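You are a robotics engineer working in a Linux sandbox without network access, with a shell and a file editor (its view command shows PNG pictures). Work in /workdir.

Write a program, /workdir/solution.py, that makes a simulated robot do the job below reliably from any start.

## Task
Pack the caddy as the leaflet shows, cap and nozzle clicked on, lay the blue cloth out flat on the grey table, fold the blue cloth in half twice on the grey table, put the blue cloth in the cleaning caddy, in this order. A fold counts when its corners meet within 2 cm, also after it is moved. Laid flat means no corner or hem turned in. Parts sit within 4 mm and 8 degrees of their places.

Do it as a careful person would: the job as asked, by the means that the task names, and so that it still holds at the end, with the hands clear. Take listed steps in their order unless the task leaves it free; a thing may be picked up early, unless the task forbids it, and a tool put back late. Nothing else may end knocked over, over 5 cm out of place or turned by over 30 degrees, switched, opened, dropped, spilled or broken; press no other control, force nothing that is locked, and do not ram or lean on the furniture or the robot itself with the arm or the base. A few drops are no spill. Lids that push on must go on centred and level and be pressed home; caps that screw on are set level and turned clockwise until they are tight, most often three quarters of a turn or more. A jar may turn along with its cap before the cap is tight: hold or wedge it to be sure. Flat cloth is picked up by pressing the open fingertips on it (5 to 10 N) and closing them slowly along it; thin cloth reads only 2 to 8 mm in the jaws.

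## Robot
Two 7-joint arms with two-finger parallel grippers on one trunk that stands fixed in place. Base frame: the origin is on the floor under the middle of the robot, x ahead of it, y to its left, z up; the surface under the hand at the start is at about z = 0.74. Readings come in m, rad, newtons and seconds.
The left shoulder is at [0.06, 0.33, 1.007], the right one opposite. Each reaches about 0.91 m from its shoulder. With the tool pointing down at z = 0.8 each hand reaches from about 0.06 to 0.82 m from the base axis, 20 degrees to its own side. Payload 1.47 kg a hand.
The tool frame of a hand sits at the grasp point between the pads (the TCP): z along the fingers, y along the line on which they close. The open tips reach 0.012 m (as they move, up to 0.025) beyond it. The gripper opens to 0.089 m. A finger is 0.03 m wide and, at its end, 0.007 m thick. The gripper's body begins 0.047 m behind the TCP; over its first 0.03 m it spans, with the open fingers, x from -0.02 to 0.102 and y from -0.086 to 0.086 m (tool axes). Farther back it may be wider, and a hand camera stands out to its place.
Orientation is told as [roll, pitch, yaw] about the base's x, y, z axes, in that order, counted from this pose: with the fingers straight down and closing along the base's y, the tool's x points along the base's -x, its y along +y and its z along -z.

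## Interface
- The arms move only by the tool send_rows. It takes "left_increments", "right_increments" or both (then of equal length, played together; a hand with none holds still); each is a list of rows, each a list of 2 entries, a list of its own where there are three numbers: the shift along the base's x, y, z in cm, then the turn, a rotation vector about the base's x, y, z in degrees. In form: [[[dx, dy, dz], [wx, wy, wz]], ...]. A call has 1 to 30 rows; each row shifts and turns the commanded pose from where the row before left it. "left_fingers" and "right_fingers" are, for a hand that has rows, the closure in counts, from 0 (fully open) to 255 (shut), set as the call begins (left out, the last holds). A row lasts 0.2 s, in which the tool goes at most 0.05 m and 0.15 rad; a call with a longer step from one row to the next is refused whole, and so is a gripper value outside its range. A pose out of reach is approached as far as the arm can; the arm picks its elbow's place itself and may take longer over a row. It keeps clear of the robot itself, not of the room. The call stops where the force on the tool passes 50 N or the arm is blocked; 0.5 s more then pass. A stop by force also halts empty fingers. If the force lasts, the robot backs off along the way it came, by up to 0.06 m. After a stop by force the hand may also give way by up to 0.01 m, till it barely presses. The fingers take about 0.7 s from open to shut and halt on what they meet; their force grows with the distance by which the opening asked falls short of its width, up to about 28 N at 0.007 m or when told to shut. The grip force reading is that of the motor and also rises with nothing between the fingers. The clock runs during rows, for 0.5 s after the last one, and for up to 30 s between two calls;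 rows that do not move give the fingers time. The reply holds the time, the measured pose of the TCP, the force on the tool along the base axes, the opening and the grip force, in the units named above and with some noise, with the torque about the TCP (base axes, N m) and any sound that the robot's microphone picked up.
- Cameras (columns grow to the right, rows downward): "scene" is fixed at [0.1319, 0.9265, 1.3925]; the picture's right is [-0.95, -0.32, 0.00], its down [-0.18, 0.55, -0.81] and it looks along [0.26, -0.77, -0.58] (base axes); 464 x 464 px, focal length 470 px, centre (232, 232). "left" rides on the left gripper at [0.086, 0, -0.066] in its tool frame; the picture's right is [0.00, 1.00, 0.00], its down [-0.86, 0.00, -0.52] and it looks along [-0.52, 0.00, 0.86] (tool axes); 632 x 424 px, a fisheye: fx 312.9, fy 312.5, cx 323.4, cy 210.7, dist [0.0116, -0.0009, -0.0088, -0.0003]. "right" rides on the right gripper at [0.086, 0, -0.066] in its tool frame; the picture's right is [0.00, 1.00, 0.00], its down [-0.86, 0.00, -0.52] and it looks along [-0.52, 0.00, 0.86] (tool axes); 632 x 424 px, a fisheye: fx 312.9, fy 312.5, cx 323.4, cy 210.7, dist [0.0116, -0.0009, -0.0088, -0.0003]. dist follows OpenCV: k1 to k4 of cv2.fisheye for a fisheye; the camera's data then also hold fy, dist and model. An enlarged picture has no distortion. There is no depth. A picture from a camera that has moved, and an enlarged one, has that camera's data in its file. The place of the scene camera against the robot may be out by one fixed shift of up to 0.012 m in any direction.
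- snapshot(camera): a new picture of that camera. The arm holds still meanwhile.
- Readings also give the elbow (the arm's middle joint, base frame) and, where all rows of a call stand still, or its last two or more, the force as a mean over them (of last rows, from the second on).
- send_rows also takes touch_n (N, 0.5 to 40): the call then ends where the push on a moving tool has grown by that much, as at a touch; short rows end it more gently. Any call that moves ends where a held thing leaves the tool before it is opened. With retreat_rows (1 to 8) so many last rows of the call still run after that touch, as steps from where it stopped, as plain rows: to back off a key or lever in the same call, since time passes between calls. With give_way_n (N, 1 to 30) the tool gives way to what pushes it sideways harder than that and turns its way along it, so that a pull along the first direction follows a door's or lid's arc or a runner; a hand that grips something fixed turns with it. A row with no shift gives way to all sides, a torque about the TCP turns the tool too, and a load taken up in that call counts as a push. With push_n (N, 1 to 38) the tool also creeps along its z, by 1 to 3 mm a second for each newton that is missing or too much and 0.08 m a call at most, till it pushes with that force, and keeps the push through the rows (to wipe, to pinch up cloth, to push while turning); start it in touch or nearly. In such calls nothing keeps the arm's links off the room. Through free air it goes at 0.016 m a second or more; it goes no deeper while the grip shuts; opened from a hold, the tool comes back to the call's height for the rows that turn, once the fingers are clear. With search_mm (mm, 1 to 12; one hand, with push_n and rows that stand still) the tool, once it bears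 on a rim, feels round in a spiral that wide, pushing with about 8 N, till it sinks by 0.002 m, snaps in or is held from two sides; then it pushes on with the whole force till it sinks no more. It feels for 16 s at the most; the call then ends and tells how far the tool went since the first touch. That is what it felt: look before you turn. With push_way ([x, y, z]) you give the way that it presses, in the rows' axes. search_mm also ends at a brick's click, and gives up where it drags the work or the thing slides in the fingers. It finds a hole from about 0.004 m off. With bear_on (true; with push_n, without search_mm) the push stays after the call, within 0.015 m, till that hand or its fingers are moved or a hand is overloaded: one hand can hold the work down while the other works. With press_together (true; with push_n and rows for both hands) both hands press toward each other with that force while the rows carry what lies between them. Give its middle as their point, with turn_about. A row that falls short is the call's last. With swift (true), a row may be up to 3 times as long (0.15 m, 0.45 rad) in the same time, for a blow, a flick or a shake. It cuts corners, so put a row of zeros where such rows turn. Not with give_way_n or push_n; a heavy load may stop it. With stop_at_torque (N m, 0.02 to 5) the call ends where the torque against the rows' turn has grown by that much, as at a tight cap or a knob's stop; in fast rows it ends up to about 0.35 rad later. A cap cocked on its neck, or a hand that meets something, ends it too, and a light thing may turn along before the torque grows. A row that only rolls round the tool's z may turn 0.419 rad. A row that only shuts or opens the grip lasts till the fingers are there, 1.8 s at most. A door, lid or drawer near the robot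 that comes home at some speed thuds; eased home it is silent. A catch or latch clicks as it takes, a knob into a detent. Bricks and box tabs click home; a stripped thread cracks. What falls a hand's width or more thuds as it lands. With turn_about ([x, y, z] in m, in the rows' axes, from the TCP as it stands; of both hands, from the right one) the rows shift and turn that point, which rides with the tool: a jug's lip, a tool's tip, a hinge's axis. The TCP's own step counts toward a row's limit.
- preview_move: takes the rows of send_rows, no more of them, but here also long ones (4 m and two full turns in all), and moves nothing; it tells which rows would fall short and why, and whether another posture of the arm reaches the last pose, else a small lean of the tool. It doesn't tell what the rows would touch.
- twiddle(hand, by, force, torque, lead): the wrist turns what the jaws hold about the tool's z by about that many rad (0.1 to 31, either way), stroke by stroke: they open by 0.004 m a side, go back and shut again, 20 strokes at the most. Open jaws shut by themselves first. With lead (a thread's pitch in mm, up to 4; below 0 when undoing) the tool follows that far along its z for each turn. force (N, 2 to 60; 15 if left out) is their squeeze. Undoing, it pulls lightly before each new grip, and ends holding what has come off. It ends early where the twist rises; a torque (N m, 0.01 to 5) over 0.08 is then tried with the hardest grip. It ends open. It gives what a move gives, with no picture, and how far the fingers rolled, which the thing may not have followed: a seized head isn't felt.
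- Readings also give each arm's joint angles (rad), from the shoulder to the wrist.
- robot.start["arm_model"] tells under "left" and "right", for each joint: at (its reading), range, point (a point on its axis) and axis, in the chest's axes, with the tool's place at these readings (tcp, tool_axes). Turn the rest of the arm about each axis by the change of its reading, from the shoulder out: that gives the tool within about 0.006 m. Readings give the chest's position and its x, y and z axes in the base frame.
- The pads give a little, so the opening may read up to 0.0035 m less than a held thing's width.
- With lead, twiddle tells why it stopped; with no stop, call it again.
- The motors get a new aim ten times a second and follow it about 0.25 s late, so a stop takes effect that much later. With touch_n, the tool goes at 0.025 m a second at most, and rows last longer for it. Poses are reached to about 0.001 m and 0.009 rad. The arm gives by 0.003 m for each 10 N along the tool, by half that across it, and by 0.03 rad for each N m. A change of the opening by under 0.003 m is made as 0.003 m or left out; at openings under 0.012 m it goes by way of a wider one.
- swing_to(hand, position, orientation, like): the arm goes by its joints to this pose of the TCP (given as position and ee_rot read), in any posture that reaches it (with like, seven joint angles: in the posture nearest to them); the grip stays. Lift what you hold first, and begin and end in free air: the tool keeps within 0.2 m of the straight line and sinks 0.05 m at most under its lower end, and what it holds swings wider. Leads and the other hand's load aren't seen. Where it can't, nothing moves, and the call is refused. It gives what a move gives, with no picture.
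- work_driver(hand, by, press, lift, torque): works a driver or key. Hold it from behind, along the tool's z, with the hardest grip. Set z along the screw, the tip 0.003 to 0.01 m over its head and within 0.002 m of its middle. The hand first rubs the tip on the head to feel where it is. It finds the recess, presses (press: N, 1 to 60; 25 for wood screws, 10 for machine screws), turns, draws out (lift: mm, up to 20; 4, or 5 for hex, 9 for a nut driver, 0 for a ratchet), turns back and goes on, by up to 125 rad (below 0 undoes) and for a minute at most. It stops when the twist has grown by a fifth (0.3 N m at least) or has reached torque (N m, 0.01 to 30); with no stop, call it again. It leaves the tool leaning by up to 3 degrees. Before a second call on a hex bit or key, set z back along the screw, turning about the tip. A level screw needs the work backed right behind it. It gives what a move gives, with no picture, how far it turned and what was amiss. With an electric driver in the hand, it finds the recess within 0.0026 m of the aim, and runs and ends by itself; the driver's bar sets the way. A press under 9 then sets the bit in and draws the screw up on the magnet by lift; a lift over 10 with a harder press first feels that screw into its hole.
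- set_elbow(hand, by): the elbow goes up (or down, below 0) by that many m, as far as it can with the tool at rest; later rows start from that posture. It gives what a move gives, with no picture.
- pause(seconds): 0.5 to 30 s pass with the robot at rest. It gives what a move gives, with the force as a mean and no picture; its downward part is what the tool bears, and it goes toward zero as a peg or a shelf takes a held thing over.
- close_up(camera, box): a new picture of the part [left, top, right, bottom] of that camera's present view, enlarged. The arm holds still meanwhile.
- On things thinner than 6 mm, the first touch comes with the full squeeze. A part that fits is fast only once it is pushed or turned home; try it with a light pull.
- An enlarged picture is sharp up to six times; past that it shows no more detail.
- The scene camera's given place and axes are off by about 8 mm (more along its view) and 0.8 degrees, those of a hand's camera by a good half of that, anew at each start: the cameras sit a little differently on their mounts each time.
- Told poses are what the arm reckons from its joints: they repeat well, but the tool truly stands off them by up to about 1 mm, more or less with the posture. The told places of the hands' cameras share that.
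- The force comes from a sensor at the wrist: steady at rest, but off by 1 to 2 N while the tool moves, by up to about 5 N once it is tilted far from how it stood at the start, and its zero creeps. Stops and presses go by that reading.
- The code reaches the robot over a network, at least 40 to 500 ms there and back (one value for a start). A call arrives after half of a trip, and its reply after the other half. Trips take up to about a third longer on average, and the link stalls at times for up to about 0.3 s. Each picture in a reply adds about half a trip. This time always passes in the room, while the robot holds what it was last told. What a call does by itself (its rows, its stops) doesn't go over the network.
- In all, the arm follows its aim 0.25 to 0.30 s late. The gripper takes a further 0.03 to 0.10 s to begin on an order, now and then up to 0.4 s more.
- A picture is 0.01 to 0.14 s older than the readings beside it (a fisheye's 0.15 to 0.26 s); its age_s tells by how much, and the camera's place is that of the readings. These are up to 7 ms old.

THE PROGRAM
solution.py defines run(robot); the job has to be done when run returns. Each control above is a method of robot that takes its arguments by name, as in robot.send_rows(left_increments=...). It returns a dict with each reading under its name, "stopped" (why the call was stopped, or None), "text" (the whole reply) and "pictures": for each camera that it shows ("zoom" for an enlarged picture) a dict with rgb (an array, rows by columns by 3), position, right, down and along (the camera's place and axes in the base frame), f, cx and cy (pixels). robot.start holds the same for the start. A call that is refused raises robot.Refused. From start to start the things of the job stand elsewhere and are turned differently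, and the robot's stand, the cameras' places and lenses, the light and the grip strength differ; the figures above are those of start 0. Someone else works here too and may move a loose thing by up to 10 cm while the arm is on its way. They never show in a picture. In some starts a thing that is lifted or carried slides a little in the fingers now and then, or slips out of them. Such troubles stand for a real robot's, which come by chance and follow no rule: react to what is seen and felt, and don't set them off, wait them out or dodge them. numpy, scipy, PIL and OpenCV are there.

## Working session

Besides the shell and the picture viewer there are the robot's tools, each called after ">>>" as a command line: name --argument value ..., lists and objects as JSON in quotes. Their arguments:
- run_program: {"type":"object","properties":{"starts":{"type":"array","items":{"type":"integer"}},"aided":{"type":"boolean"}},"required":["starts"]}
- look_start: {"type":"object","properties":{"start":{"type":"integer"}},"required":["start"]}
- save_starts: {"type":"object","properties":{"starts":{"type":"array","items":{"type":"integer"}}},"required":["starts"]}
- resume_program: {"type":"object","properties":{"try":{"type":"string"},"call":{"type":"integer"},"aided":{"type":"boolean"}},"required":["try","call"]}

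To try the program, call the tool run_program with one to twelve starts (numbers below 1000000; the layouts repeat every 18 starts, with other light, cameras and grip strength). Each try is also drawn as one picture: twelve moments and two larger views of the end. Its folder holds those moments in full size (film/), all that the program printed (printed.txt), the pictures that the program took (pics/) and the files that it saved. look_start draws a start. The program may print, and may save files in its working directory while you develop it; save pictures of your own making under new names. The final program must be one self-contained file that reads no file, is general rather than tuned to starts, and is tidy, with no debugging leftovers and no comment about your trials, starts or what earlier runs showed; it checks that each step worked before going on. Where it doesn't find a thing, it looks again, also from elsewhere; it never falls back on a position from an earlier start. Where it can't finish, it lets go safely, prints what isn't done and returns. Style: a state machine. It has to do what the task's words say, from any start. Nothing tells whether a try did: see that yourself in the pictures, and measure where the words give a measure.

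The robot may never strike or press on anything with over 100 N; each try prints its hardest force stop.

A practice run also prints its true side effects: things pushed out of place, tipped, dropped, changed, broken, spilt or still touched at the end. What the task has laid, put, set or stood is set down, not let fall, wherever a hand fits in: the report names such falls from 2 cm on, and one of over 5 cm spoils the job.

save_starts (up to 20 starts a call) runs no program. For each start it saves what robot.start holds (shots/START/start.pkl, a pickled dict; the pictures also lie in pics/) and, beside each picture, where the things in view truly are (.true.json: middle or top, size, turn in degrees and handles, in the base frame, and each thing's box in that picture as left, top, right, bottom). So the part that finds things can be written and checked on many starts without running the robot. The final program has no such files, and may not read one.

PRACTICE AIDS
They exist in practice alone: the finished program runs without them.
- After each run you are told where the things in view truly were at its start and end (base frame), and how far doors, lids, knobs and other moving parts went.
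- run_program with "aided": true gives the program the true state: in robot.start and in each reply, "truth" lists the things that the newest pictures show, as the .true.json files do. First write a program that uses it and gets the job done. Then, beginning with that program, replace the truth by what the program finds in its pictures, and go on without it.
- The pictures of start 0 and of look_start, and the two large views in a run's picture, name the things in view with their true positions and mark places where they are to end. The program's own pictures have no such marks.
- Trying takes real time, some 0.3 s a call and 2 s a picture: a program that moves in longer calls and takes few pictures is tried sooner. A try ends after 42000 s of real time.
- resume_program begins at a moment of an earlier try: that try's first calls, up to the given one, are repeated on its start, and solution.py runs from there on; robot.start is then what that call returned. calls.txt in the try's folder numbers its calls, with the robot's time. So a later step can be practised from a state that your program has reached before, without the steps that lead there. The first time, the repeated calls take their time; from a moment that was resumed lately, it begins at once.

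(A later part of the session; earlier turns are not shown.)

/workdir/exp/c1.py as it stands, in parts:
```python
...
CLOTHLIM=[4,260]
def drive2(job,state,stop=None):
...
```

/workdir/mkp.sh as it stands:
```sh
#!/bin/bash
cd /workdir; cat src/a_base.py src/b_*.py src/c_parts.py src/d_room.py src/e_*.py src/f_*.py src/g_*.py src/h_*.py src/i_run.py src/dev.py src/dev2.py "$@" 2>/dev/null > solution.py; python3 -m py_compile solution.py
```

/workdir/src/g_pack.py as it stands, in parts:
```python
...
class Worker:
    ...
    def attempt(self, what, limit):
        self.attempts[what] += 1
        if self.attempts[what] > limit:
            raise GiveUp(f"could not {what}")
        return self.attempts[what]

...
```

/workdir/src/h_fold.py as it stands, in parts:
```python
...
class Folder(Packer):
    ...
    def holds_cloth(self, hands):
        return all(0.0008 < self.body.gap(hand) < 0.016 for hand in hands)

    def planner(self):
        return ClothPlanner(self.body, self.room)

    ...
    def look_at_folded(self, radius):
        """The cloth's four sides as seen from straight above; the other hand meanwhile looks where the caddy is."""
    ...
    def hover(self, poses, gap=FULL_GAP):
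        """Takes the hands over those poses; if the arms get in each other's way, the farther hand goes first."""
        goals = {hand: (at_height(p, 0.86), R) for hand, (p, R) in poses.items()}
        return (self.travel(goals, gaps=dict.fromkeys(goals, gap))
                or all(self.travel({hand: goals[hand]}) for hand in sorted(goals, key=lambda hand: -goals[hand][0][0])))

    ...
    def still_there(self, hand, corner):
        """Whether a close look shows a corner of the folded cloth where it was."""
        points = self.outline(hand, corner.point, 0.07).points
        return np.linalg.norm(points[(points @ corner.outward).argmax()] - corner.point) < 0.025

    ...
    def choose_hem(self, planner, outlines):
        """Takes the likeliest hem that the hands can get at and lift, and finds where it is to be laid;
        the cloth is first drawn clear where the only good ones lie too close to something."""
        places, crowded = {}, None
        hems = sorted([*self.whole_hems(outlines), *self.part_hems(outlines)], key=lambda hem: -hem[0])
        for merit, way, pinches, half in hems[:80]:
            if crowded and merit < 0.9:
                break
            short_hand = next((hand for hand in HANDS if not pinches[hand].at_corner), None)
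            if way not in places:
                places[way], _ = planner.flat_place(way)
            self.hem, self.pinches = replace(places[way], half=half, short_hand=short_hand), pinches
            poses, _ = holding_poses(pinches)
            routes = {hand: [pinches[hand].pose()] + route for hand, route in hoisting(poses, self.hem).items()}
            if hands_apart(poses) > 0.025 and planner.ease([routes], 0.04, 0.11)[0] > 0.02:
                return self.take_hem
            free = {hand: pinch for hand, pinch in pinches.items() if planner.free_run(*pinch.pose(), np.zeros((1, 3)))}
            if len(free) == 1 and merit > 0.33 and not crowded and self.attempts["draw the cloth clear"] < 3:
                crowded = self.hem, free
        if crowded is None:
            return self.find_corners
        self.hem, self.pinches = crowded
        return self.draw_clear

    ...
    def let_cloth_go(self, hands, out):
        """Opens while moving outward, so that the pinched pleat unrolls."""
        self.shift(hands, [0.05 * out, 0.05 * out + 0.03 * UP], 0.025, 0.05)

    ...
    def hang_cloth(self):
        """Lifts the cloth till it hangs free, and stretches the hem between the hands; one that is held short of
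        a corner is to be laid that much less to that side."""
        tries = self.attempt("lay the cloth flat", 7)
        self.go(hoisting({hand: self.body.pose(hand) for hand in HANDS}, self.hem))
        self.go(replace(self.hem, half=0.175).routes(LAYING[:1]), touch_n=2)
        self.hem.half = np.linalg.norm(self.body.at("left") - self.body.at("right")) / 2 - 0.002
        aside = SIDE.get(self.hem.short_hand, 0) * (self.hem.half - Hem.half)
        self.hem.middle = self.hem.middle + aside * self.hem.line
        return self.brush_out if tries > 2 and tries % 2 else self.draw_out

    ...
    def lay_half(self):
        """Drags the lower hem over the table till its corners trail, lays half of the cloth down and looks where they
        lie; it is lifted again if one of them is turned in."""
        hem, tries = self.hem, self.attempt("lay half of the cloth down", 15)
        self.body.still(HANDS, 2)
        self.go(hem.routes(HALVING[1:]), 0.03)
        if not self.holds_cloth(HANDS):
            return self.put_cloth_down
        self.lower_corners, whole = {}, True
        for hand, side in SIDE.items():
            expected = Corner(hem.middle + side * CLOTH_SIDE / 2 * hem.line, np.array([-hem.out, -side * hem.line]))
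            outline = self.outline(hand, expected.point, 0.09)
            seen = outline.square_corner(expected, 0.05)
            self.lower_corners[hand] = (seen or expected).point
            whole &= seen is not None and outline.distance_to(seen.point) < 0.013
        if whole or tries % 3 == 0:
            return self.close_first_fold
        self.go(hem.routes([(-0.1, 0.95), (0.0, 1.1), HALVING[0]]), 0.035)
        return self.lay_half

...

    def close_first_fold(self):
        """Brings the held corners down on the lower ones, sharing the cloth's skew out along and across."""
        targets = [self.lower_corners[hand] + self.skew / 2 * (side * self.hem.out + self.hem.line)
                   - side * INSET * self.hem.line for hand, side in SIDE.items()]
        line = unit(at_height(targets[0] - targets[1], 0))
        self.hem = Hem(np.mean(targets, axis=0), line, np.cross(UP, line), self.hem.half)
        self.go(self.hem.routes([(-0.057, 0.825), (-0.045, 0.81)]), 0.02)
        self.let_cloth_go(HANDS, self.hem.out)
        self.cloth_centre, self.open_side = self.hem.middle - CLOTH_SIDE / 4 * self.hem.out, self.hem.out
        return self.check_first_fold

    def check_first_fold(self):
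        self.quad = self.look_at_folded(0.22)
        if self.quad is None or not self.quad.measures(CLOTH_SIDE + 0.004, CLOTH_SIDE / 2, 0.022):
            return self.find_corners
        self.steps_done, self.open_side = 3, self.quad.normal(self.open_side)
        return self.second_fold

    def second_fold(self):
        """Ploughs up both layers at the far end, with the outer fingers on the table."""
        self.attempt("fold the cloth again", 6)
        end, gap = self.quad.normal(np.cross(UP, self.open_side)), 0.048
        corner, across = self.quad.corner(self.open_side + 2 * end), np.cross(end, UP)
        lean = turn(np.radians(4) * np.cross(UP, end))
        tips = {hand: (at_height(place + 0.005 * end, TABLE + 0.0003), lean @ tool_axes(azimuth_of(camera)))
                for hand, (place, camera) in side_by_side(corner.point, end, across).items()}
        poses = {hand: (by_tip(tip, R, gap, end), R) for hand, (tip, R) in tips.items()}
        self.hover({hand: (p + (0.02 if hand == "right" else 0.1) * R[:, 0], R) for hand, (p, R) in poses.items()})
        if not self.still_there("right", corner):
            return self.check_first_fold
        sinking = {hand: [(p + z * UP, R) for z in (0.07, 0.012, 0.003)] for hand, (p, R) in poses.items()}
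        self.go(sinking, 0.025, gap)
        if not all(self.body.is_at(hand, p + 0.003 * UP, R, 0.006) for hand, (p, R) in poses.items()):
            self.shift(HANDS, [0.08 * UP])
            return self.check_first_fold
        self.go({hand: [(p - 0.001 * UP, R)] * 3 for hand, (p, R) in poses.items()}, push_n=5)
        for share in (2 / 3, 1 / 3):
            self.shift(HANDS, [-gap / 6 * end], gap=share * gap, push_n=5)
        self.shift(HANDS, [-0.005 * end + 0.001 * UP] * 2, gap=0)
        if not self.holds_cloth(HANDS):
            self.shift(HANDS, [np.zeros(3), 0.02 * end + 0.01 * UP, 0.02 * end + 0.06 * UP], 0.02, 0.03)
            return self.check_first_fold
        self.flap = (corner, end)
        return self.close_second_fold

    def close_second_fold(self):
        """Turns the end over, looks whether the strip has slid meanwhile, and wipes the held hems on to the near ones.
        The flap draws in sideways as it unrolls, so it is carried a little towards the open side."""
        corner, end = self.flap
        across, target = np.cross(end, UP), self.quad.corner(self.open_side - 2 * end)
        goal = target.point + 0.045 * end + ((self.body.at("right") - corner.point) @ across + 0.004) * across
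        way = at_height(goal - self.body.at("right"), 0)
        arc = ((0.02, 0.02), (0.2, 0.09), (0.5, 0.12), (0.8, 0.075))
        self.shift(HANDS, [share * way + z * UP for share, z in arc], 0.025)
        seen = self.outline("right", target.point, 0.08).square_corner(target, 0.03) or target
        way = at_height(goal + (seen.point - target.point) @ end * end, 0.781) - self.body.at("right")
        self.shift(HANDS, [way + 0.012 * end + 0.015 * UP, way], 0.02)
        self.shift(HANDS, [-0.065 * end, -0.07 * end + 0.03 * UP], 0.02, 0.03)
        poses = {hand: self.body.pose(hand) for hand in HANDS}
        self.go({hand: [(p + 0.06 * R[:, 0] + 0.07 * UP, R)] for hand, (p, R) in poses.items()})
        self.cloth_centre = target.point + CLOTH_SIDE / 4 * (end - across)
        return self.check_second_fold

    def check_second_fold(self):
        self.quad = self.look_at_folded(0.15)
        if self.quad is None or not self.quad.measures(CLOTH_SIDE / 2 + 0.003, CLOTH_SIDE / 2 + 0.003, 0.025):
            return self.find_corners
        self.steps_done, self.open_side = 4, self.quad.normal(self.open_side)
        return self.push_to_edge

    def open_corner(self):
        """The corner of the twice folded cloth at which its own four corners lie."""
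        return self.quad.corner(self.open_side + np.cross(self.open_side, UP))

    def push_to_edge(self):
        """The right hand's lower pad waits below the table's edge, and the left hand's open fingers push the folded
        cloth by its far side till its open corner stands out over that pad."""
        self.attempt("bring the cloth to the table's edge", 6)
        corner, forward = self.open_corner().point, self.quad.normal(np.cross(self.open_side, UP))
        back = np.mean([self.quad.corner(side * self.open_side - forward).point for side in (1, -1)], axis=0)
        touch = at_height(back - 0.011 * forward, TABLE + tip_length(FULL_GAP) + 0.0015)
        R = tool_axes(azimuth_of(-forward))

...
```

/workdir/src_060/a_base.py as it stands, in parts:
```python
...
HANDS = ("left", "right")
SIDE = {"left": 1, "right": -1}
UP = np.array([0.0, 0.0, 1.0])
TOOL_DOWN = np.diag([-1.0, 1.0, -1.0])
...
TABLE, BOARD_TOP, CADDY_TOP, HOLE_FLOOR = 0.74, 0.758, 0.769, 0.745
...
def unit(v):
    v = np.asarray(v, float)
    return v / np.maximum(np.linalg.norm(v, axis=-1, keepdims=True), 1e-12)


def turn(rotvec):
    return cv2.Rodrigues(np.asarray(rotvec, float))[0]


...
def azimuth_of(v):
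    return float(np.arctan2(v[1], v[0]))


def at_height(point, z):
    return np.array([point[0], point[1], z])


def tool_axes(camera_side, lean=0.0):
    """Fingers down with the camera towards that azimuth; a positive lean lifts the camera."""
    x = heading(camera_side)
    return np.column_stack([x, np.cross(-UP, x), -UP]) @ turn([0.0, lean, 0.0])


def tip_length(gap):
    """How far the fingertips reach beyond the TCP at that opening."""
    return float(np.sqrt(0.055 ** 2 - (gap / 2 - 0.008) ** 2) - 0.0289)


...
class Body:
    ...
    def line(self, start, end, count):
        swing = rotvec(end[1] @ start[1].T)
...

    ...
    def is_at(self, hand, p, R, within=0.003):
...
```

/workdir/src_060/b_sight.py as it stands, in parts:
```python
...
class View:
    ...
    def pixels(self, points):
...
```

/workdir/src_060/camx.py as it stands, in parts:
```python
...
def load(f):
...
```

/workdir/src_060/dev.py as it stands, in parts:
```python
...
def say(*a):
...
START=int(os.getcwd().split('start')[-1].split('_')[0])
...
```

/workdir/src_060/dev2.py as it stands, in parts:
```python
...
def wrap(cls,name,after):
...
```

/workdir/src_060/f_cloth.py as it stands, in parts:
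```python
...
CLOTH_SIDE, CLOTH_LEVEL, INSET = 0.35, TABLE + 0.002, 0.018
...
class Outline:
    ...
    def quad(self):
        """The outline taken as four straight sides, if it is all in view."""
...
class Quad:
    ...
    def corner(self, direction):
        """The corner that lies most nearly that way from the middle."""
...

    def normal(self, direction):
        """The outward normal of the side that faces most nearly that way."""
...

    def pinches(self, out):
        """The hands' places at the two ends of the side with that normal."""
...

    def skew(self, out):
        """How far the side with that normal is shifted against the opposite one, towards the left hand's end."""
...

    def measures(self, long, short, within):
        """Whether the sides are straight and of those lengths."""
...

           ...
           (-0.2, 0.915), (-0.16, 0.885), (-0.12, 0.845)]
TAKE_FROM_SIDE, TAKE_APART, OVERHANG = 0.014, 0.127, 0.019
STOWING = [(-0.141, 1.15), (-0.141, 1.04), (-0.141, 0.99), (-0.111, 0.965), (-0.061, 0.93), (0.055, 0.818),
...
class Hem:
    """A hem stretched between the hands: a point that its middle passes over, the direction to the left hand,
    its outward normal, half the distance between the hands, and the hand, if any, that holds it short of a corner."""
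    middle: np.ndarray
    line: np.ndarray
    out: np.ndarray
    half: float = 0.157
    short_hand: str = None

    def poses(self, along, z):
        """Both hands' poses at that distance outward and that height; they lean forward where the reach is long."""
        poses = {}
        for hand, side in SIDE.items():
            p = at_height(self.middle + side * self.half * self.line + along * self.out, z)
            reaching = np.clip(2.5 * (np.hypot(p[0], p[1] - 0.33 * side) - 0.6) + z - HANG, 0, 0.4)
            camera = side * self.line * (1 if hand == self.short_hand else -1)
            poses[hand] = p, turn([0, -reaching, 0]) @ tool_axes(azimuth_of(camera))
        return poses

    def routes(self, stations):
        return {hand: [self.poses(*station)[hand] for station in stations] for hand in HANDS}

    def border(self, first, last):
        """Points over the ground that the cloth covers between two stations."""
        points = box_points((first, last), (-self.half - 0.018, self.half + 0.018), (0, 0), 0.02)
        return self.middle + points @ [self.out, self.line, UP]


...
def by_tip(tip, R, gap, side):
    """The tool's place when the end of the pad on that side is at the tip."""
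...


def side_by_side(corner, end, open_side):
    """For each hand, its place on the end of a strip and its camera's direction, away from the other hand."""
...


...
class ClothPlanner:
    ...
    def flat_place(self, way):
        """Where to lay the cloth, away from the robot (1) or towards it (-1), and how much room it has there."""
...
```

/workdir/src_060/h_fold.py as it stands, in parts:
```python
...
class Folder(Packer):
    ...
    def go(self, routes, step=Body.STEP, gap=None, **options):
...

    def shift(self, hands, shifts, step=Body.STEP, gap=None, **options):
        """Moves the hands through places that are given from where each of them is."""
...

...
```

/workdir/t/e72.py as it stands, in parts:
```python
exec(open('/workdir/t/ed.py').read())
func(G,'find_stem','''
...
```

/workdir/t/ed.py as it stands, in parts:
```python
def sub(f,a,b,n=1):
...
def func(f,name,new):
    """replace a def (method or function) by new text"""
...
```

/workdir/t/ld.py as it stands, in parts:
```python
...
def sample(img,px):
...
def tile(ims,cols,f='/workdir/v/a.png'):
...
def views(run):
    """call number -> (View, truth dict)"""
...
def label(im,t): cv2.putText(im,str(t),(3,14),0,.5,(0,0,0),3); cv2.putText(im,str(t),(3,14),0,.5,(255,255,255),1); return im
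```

View /workdir/v/a.png

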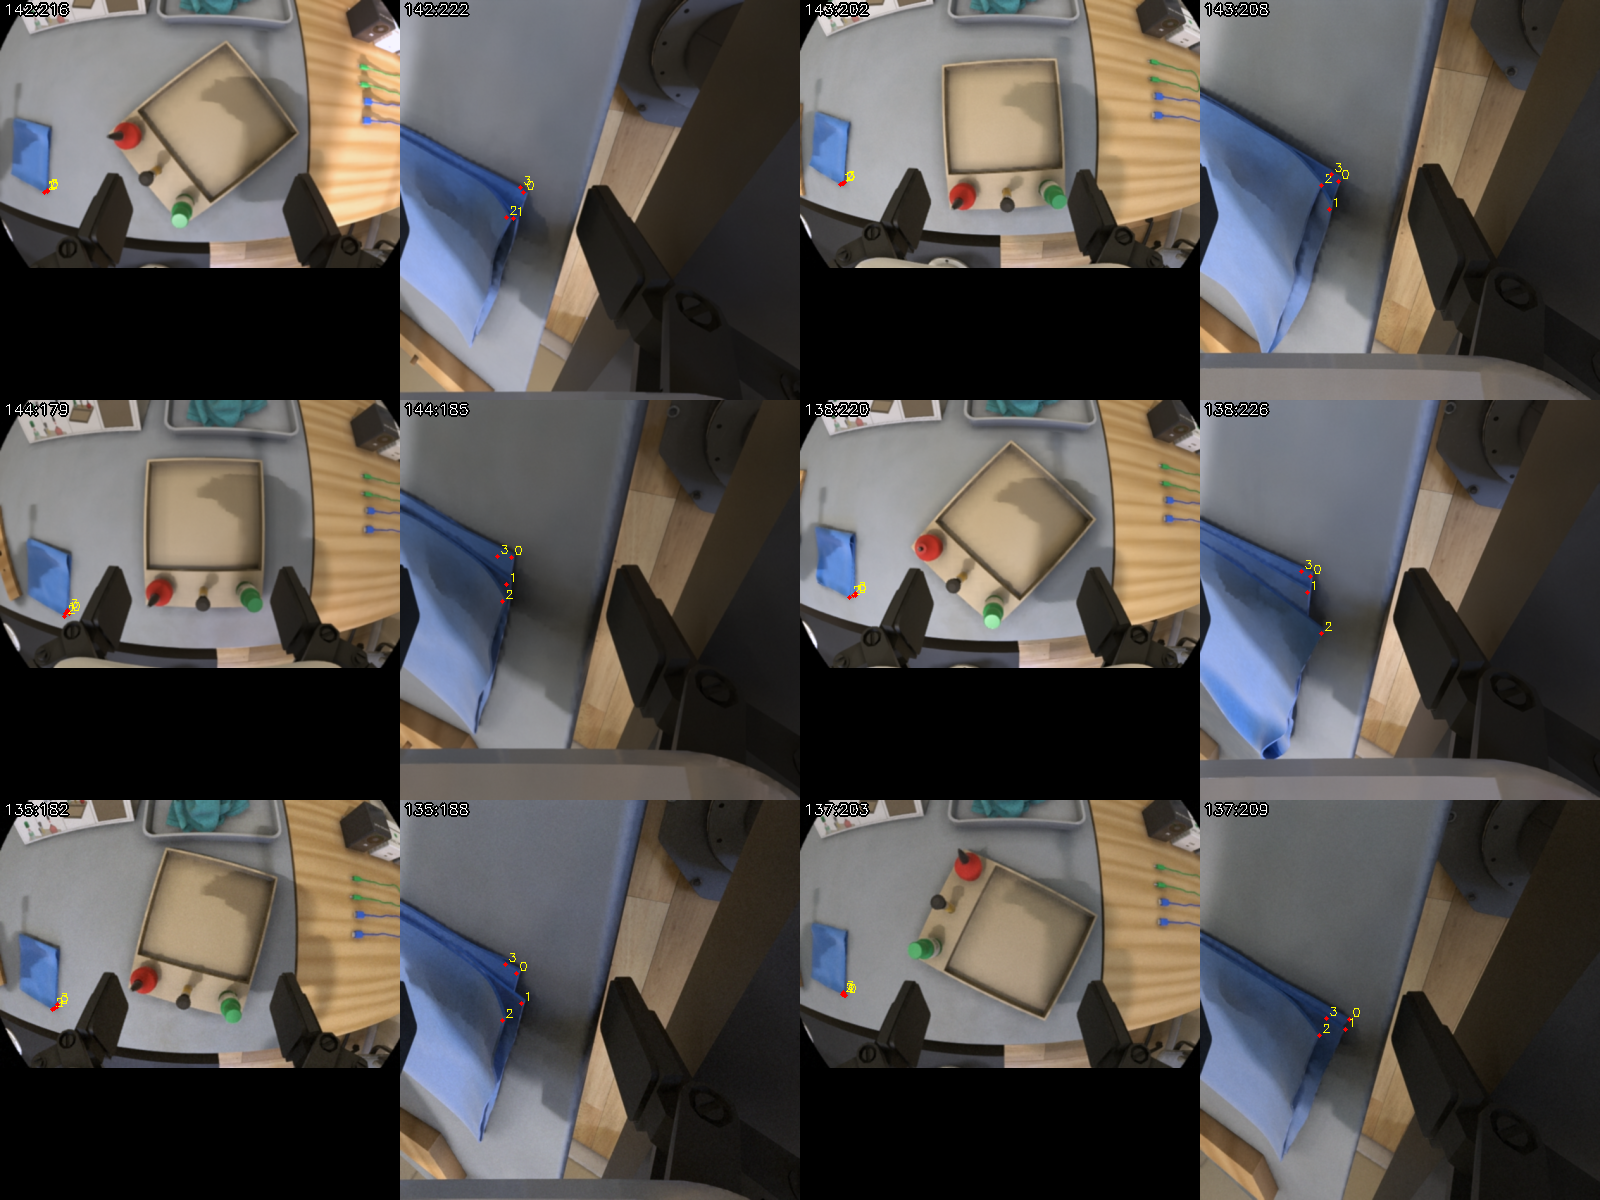

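```bash
cd /workdir && cat > t/sp.py <<'E'
exec(open('/workdir/t/ld.py').read())
import re
ims=[]
for run in sys.argv[1:]:
    s=open(f'/workdir/runs/{run}/log.txt').read()
    n2=int(re.findall(r'#(\d+) t=\S+ real=\S+ SECOND_FOLD',s)[-1]); n3=int(re.findall(r'#(\d+) t=\S+ real=\S+ CLOSE_SECOND_FOLD',s)[-1])
    gaps=re.findall(r'CLOSE_SECOND_FOLD gaps ([\d.]+ [\d.]+)',s)[-1]
    V=views(run); n=max(k for k in V if k<=n2 and V[k][0].hand=='left'); v,T=V[n]
    calls=[c for c in pickle.load(open(f'/workdir/runs/{run}/calls.pkl','rb')) if n2<c[0]<=n3 and 'left_position' in c[3]]
    c=[c for c in calls if c[2].get('push_n')][0]; r=c[3]
    mid=(np.array(r['left_position'])+r['right_position'])/2
    g=np.mgrid[0:300,0:500]; P=np.dstack([mid[0]+.06-g[0]*.0005,mid[1]+.125-g[1]*.0005,0*g[0]+.743])
    im=np.uint8(np.clip(sample(np.float32(v.rgb),v.pixels(P))*190,0,255))[:,:,::-1].copy()
    def px(p): return int((mid[1]+.125-p[1])/.0005),int((mid[0]+.06-p[0])/.0005)
    for h in HANDS:
        p=np.array(r[h+'_position']); R=Rotation.from_euler('xyz',r[h+'_ee_rot']).as_matrix()@TOOL_DOWN; gp=r[h+'_finger_gap']
        for sg in(1,-1):
            t=p+tip_length(gp)*R[:,2]+sg*gp/2*R[:,1]; cv2.line(im,px(t-.015*R[:,0]),px(t+.015*R[:,0]),(0,255,255),1)
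    for i,q in enumerate(T['blue cloth']['own_corners']): cv2.circle(im,px(q),2,(0,0,255),-1)
    print(run,gaps,[ (round(1000*(c[3]['left_position'][2]-.74),1),round(c[3]['left_force'][2],1),round(1000*c[3]['left_finger_gap'],1)) for c in calls[-4:]])
    ims.append(label(im,run[4:]+' '+gaps))
tile(ims,3)
E
python3 t/sp.py 059_start138 059_start140 055_start122 059_start142 059_start143 059_start144 059_start123 059_start135 059_start137
```

```text
059_start138 5.8 7.2 [(24.3, 5.3, 48.2), (26.1, 6.3, 31.0), (26.6, 7.2, 14.8), (26.4, 5.8, 5.8)]
059_start140 4.9 4.2 [(22.4, 4.0, 48.6), (24.3, 5.1, 32.3), (24.7, 7.0, 13.3), (25.1, 5.9, 4.9)]
055_start122 6.1 3.8 [(23.3, 5.4, 48.6), (25.0, 6.3, 30.1), (25.1, 7.2, 12.8), (25.7, 5.2, 6.1)]
059_start142 9.1 6.5 [(23.4, 5.0, 48.8), (25.2, 6.3, 32.5), (25.8, 6.8, 12.3), (26.0, 5.8, 9.1)]
059_start143 6.7 8.5 [(23.7, 4.6, 48.8), (25.7, 5.7, 32.5), (26.4, 7.8, 14.7), (26.2, 6.0, 6.7)]
059_start144 7.3 3.9 [(24.1, 4.8, 49.3), (25.7, 5.4, 30.8), (25.6, 7.4, 13.7), (26.3, 6.1, 7.3)]
059_start123 7.5 6.1 [(23.9, 5.0, 49.3), (25.8, 5.7, 32.3), (26.1, 7.9, 12.9), (26.4, 5.8, 7.5)]
059_start135 8.4 6.8 [(24.3, 4.8, 48.5), (26.1, 5.7, 30.8), (26.1, 6.7, 16.0), (26.4, 5.5, 8.4)]
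059_start137 7.7 13.3 [(23.1, 4.8, 48.4), (24.5, 5.8, 30.1), (24.8, 6.0, 14.3), (25.1, 4.5, 7.7)]
```

View /workdir/v/a.png

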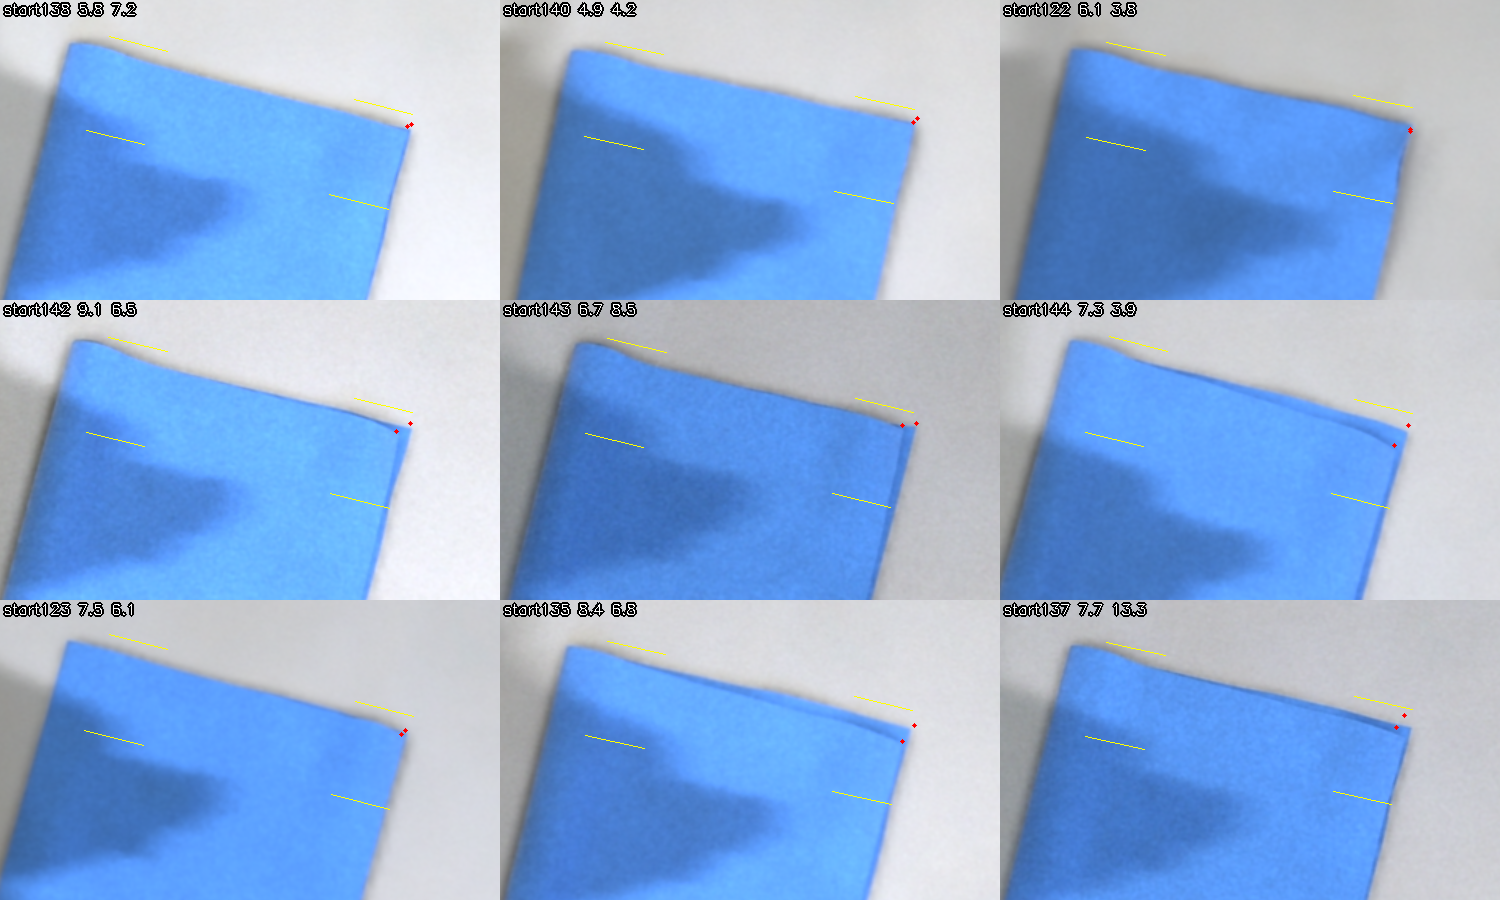

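```bash
cd /workdir && for r in 059_start138 059_start140 055_start122 059_start123 055_start112 055_start116 055_start118 055_start120; do echo "== $r"; awk '/ SECOND_FOLD/{exit} /choose|lift side|CHECK_FIRST/{print}' runs/$r/log.txt | sed -e 's/ top .*//' -e 's/ \+/ /g' | cut -c1-130; done
```

```text
== 059_start138
 choose take_hem [('r', 'C2[ 0 -1] s0.85', ''), ('l', '-- s0.62', 'P')] out 0 [460 0] #133
 choose take_hem [('l', 'C3[-1 0] s0.50', ''), ('r', 'C2[-3 0] s0.80', '')] out 0 [460 0] #156
 choose take_hem [('l', 'C0[-1 -1] s0.78', ''), ('r', 'C1[-1 -1] s0.29', '')] out -180 [470 0] #174
#202 t=454 real=1017 CHECK_FIRST_FOLD gaps 50.0 50.0 apart 314 open 0.52
== 059_start140
 choose take_hem [('l', 'C3[-1 2] s0.58', ''), ('r', 'C2[ 0 -2] s0.67', '')] out 0 [460 90] #160
#192 t=415 real=836 CHECK_FIRST_FOLD gaps 49.8 50.2 apart 315 open 0.51
== 055_start122
 choose take_hem [('l', 'C3[0 1] s0.60', ''), ('r', 'C2[1 0] s0.63', '')] out 0 [460 95] #155
 choose take_hem [('r', 'C1[1 0] s0.16', ''), ('l', '-- s0.19', 'P')] out 0 [460 95] #175
 choose take_hem [('r', 'C0[1 0] s0.78', ''), ('l', '-- s0.55', 'P')] out 0 [460 95] #193
 choose take_hem [('r', '-- s0.52', ''), ('l', '-- s0.76', 'P')] out 0 [460 95] #215
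 choose take_hem [('l', 'C0[-1 1] s0.91', ''), ('r', 'C3[-3 0] s0.02', '')] out 0 [460 95] #238
#266 t=653 real=1712 CHECK_FIRST_FOLD gaps 50.6 50.9 apart 313 open 0.51
== 059_start123
 choose take_hem [('l', 'C3[ 0 -1] s0.56', ''), ('r', 'C2[ 2 -3] s0.86', '')] out 0 [460 -15] #135
 choose take_hem [('l', 'C0[-1 -1] s0.68', ''), ('r', 'C1[ 0 -1] s0.25', '')] out 174 [460 0] #158
#184 t=421 real=903 CHECK_FIRST_FOLD gaps 50.0 50.3 apart 310 open 0.51
== 055_start112
 choose take_hem [('r', 'C2[0 0] s0.21', ''), ('l', '-- s0.67', 'P')] out 0 [460 120] #146
 choose take_hem [('l', 'C1[0 0] s0.39', ''), ('r', 'C2[-1 -2] s0.70', '')] out 174 [470 115] #169
#195 t=483 real=1103 CHECK_FIRST_FOLD gaps 50.3 50.3 apart 316 open 0.52
== 055_start116
 choose take_hem [('l', 'C3[-3 0] s0.70', ''), ('r', 'C2[1 0] s0.78', '')] out -6 [450 35] #149
 choose take_hem [('l', 'C3[-3 0] s0.91', ''), ('r', 'C2[-1 0] s0.58', '')] out -6 [480 30] #167
#193 t=453 real=951 CHECK_FIRST_FOLD gaps 50.4 50.4 apart 309 open 0.51
== 055_start118
 choose take_hem [('l', 'C3[1 1] s0.57', ''), ('r', 'C2[ 2 -3] s0.68', '')] out 0 [460 0] #164
 choose take_hem [('l', 'C3[1 1] s0.58', ''), ('r', 'C2[ 3 -3] s0.42', '')] out 0 [460 0] #179
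 choose take_hem [('r', 'C2[ 2 -4] s0.10', ''), ('l', '-- s0.51', 'P')] out 0 [460 0] #194
 choose take_hem [('l', 'C0[1 0] s0.77', ''), ('r', 'C1[ 3 -3] s0.35', '')] out -180 [470 0] #217
#243 t=516 real=1246 CHECK_FIRST_FOLD gaps 49.5 49.9 apart 315 open 0.52
== 055_start120
 choose take_hem [('r', 'C2[ 1 -1] s0.78', ''), ('l', '-- s0.56', 'P')] out 0 [460 0] #146
 choose take_hem [('l', 'C0[1 0] s0.84', ''), ('r', 'C1[0 0] s0.32', '')] out -180 [470 0] #169
#195 t=462 real=1025 CHECK_FIRST_FOLD gaps 49.9 50.3 apart 314 open 0.51
```

```bash
cd /workdir && rm -rf src_061 && cp -r src src_061 && cat > /tmp/e1.py <<'E'
exec(open('/workdir/t/ed.py').read())
func(H,'close_first_fold','''
    def close_first_fold(self):
        """Brings the held corners down on the lower ones, sharing the cloth's skew out along and across. At the far end
        the lower layer is always left standing out a little, so that the second fold can get under it."""
        share = max(self.skew / 2, 0.005)
        outward = {"left": max(2 * self.skew - 3 * share, -0.004), "right": -share}
        targets = [self.lower_corners[hand] + outward[hand] * self.hem.out + (share - side * INSET) * self.hem.line
                   for hand, side in SIDE.items()]
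        line = unit(at_height(targets[0] - targets[1], 0))
        self.hem = Hem(np.mean(targets, axis=0), line, np.cross(UP, line), self.hem.half)
        self.go(self.hem.routes([(-0.057, 0.825), (-0.045, 0.81)]), 0.02)
        self.let_cloth_go(HANDS, self.hem.out)
        self.cloth_centre, self.open_side = self.hem.middle - CLOTH_SIDE / 4 * self.hem.out, self.hem.out
        return self.check_first_fold
''')
func(H,'check_first_fold','''
    def check_first_fold(self):
        self.quad = self.look_at_folded(0.22)
        if self.quad is None or not self.quad.measures(CLOTH_SIDE + 0.004, CLOTH_SIDE / 2, 0.022):
            return self.unfold if self.quad else self.find_corners
        self.steps_done, self.open_side = 3, self.quad.normal(self.open_side)
        return self.second_fold

    def pinch_end(self, corner, end, beyond, level, force):
        """Pinches an end of the folded cloth with the hands side by side, and tells whether both hold it. The outer
        fingers stay that far beyond its hem, at that level, while the inner ones push the cloth up against them."""
        gap, lean = 0.048, turn(np.radians(4) * np.cross(UP, end))
        across = np.cross(end, UP) * np.sign(np.cross(end, UP) @ self.open_side)
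        tips = {hand: (at_height(place + beyond * end, level), lean @ tool_axes(azimuth_of(camera)))
                for hand, (place, camera) in side_by_side(corner.point, end, across).items()}
        poses = {hand: (by_tip(tip, R, gap, end), R) for hand, (tip, R) in tips.items()}
        self.hover({hand: (p + (0.02 if hand == "right" else 0.1) * R[:, 0], R) for hand, (p, R) in poses.items()})
        if not self.still_there("right", corner):
            return False
        sinking = {hand: [(p + z * UP, R) for z in (0.07, 0.012, 0.003)] for hand, (p, R) in poses.items()}
        self.go(sinking, 0.025, gap)
        if not all(self.body.is_at(hand, p + 0.003 * UP, R, 0.006) for hand, (p, R) in poses.items()):
            self.shift(HANDS, [0.08 * UP])
            return False
        self.go({hand: [(p - 0.001 * UP, R)] * 3 for hand, (p, R) in poses.items()}, push_n=force)
        for share in (2 / 3, 1 / 3):
            self.shift(HANDS, [gap / 6 * end * PLOUGH], gap=share * gap, push_n=force)
        self.shift(HANDS, [0.005 * end * PLOUGH + 0.001 * UP] * 2, gap=0)
        return self.holds_cloth(HANDS) or self.let_end_go(end)

    def let_end_go(self, end):
        self.shift(HANDS, [np.zeros(3), 0.02 * end + 0.01 * UP, 0.02 * end + 0.06 * UP], 0.02, 0.03)
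'''.replace('gap / 6 * end * PLOUGH','-gap / 6 * end').replace('0.005 * end * PLOUGH','-0.005 * end')
.replace('''The outer
        fingers stay that far beyond its hem, at that level, while the inner ones push the cloth up against them."""''','''The outer
        fingers come down that far beyond its hem, at that level, and plough it up against the inner ones."""'''))
func(H,'second_fold','''
    def second_fold(self):
        """Takes both layers at the far end, from the table up; a thin pleat in the left hand has only the upper one."""
        tries, end = self.attempt("fold the cloth again", 7), self.quad.normal(np.cross(UP, self.open_side))
        self.flap = corner, end = self.quad.corner(self.open_side + 2 * end), end
        if not self.pinch_end(corner, end, 0.005, TABLE + 0.0003, 5):
            return self.check_first_fold
        if tries % 2 and self.body.gap("left") < DOUBLE_PLEAT:
            self.let_end_go(end)
            return self.check_first_fold
        return self.close_second_fold
''')
func(H,'check_second_fold','''
    def check_second_fold(self):
        self.quad = self.look_at_folded(0.15)
        if self.quad is None or not self.quad.measures(CLOTH_SIDE / 2 + 0.003, CLOTH_SIDE / 2 + 0.003, 0.025):
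            return self.unfold if self.quad else self.find_corners
        self.steps_done, self.open_side = 4, self.quad.normal(self.open_side)
        return self.push_to_edge

    def unfold(self):
        """Takes a badly folded cloth by its top layer alone, so that it falls open as it is lifted."""
        self.attempt("unfold the cloth", 3)
        self.steps_done, end = 1, self.quad.normal(np.cross(self.open_side, UP))
        if not self.pinch_end(self.quad.corner(self.open_side + 2 * end), end, -0.012, TABLE + 0.007, UNFOLD_FORCE):
            return self.check_second_fold
        hem, _ = self.planner().flat_place(-1)
        self.hem = replace(hem, middle=hem.middle + [0, TAKE_APART / 2 - Hem.half, 0], half=TAKE_APART / 2,
                           short_hands=HANDS)
        return self.hang_cloth
''')
sub(F,'TAKE_FROM_SIDE, TAKE_APART, OVERHANG = 0.014, 0.127, 0.019','TAKE_FROM_SIDE, TAKE_APART, DOUBLE_PLEAT, OVERHANG = 0.014, 0.127, 0.0062, 0.019\nUNFOLD_FORCE = 3')
sub(F,'and the hand, if any, that holds it short of a corner.','and the hands that hold it short of a corner.')
sub(F,'    short_hand: str = None','    short_hands: tuple = ()')
sub(F,'hand == self.short_hand','hand in self.short_hands')
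sub(H,'short_hand = next((hand for hand in HANDS if not pinches[hand].at_corner), None)','short_hands = tuple(hand for hand in HANDS if not pinches[hand].at_corner)')
sub(H,'short_hand=short_hand','short_hands=short_hands')
sub(H,'SIDE.get(self.hem.short_hand, 0) *','sum(SIDE[hand] for hand in self.hem.short_hands) *')
E
python3 /tmp/e1.py && grep -n "short_hand" src/*.py | cut -c1-140; grep -n "def pinch_end" -A28 src/h_fold.py | tail -14; cat exp/nz5.py t/dry.py; grep -h "lift side" runs/049*/log.txt | tr -s ' \n' ' '
```

```text
src/f_cloth.py:247:    short_hands: tuple = ()
src/f_cloth.py:255:            camera = side * self.line * (1 if hand in self.short_hands else -1)
src/h_fold.py:130:            short_hands = tuple(hand for hand in HANDS if not pinches[hand].at_corner)
src/h_fold.py:133:            self.hem, self.pinches = replace(places[way], half=half, short_hands=short_hands), pinches
src/h_fold.py:218:        aside = sum(SIDE[hand] for hand in self.hem.short_hands) * (self.hem.half - Hem.half)
src/h_fold.py:372:                           short_hands=HANDS)
318-            return False
319-        self.go({hand: [(p - 0.001 * UP, R)] * 3 for hand, (p, R) in poses.items()}, push_n=force)
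320-        for share in (2 / 3, 1 / 3):
321-            self.shift(HANDS, [-gap / 6 * end], gap=share * gap, push_n=force)
322-        self.shift(HANDS, [-0.005 * end + 0.001 * UP] * 2, gap=0)
323-        return self.holds_cloth(HANDS) or self.let_end_go(end)
324-
325-    def let_end_go(self, end):
326-        self.shift(HANDS, [np.zeros(3), 0.02 * end + 0.01 * UP, 0.02 * end + 0.06 * UP], 0.02, 0.03)
327-
328-    def second_fold(self):
329-        """Takes both layers at the far end, from the table up; a thin pleat in the left hand has only the upper one."""
330-        tries, end = self.attempt("fold the cloth again", 7), self.quad.normal(np.cross(UP, self.open_side))
331-        self.flap = corner, end = self.quad.corner(self.open_side + 2 * end), end
def _stem(s,r,h,p,R):
    t,b=truth('blower nozzle'),truth('air blower')
    say('      STEM',r,*(['off',mm(np.array(t['centre'])-b['centre']),'tilt',t['tilt']] if t and b else []))
wrap(Packer,'find_stem',_stem)
import ast,builtins,sys
src=open('/workdir/solution.py').read(); t=ast.parse(src)
defs=set(dir(builtins))
for n in ast.walk(t):
    if isinstance(n,(ast.FunctionDef,ast.ClassDef)): defs.add(n.name)
    elif isinstance(n,ast.Name) and isinstance(n.ctx,ast.Store): defs.add(n.id)
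    elif isinstance(n,ast.arg): defs.add(n.arg)
    elif isinstance(n,ast.alias): defs.add((n.asname or n.name).split('.')[0])
    elif isinstance(n,ast.ExceptHandler) and n.name: defs.add(n.name)
print('undefined',{n.id for n in ast.walk(t) if isinstance(n,ast.Name) and n.id not in defs})
attrs={n.attr for n in ast.walk(t) if isinstance(n,ast.Attribute) and isinstance(n.ctx,ast.Store)}|defs
print('self attrs',{n.attr for n in ast.walk(t) if isinstance(n,ast.Attribute) and isinstance(n.value,ast.Name) and n.value.id=='self' and n.attr not in attrs})
used={n.attr for n in ast.walk(t) if isinstance(n,ast.Attribute)}|{n.id for n in ast.walk(t) if isinstance(n,ast.Name) and isinstance(n.ctx,ast.Load)}
print('unused',[n.name for n in ast.walk(t) if isinstance(n,(ast.FunctionDef,ast.ClassDef)) and n.name not in used and not n.name.startswith('__')],[x.id for n in t.body if isinstance(n,ast.Assign) for g in n.targets for x in ast.walk(g) if isinstance(x,ast.Name) and x.id not in used])
 lift side -179 skew 1 lift side 178 skew 9 lift side -179 skew 8 lift side -88 skew 15 lift side -173 skew 4 lift side 174 skew 5 lift side 169 skew 12 lift side -88 skew 5 lift side -84 skew 4 lift side -88 skew 5 lift side -88 skew 8 
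```

```bash
cd /workdir && cat > exp/uf.py <<'E'
CLOTHLIM[:]=[7,520]
wrap(ClothPlanner,'side_to_lift',lambda s,r,q,*a:say('      lift side %d skew %d'%(np.degrees(azimuth_of(r)),1000*q.skew(r))))
UNFOLD_FORCE=2.5 if START%2==0 else 4.5
if START in (145,149,114,152): DOUBLE_PLEAT=0.02
class Forced(Folder):
    def check_second_fold(self):
        global DOUBLE_PLEAT
        nxt=super().check_second_fold(); DOUBLE_PLEAT=0.0062
        if nxt==self.push_to_edge and not self.attempts['unfold the cloth']: return self.unfold
        return nxt
def experiment(robot):
    j=Forced(robot); drive2(j,j.look_round)
E
./mkp.sh exp/c1.py exp/nz5.py exp/uf.py
```

```text
(no output)
```

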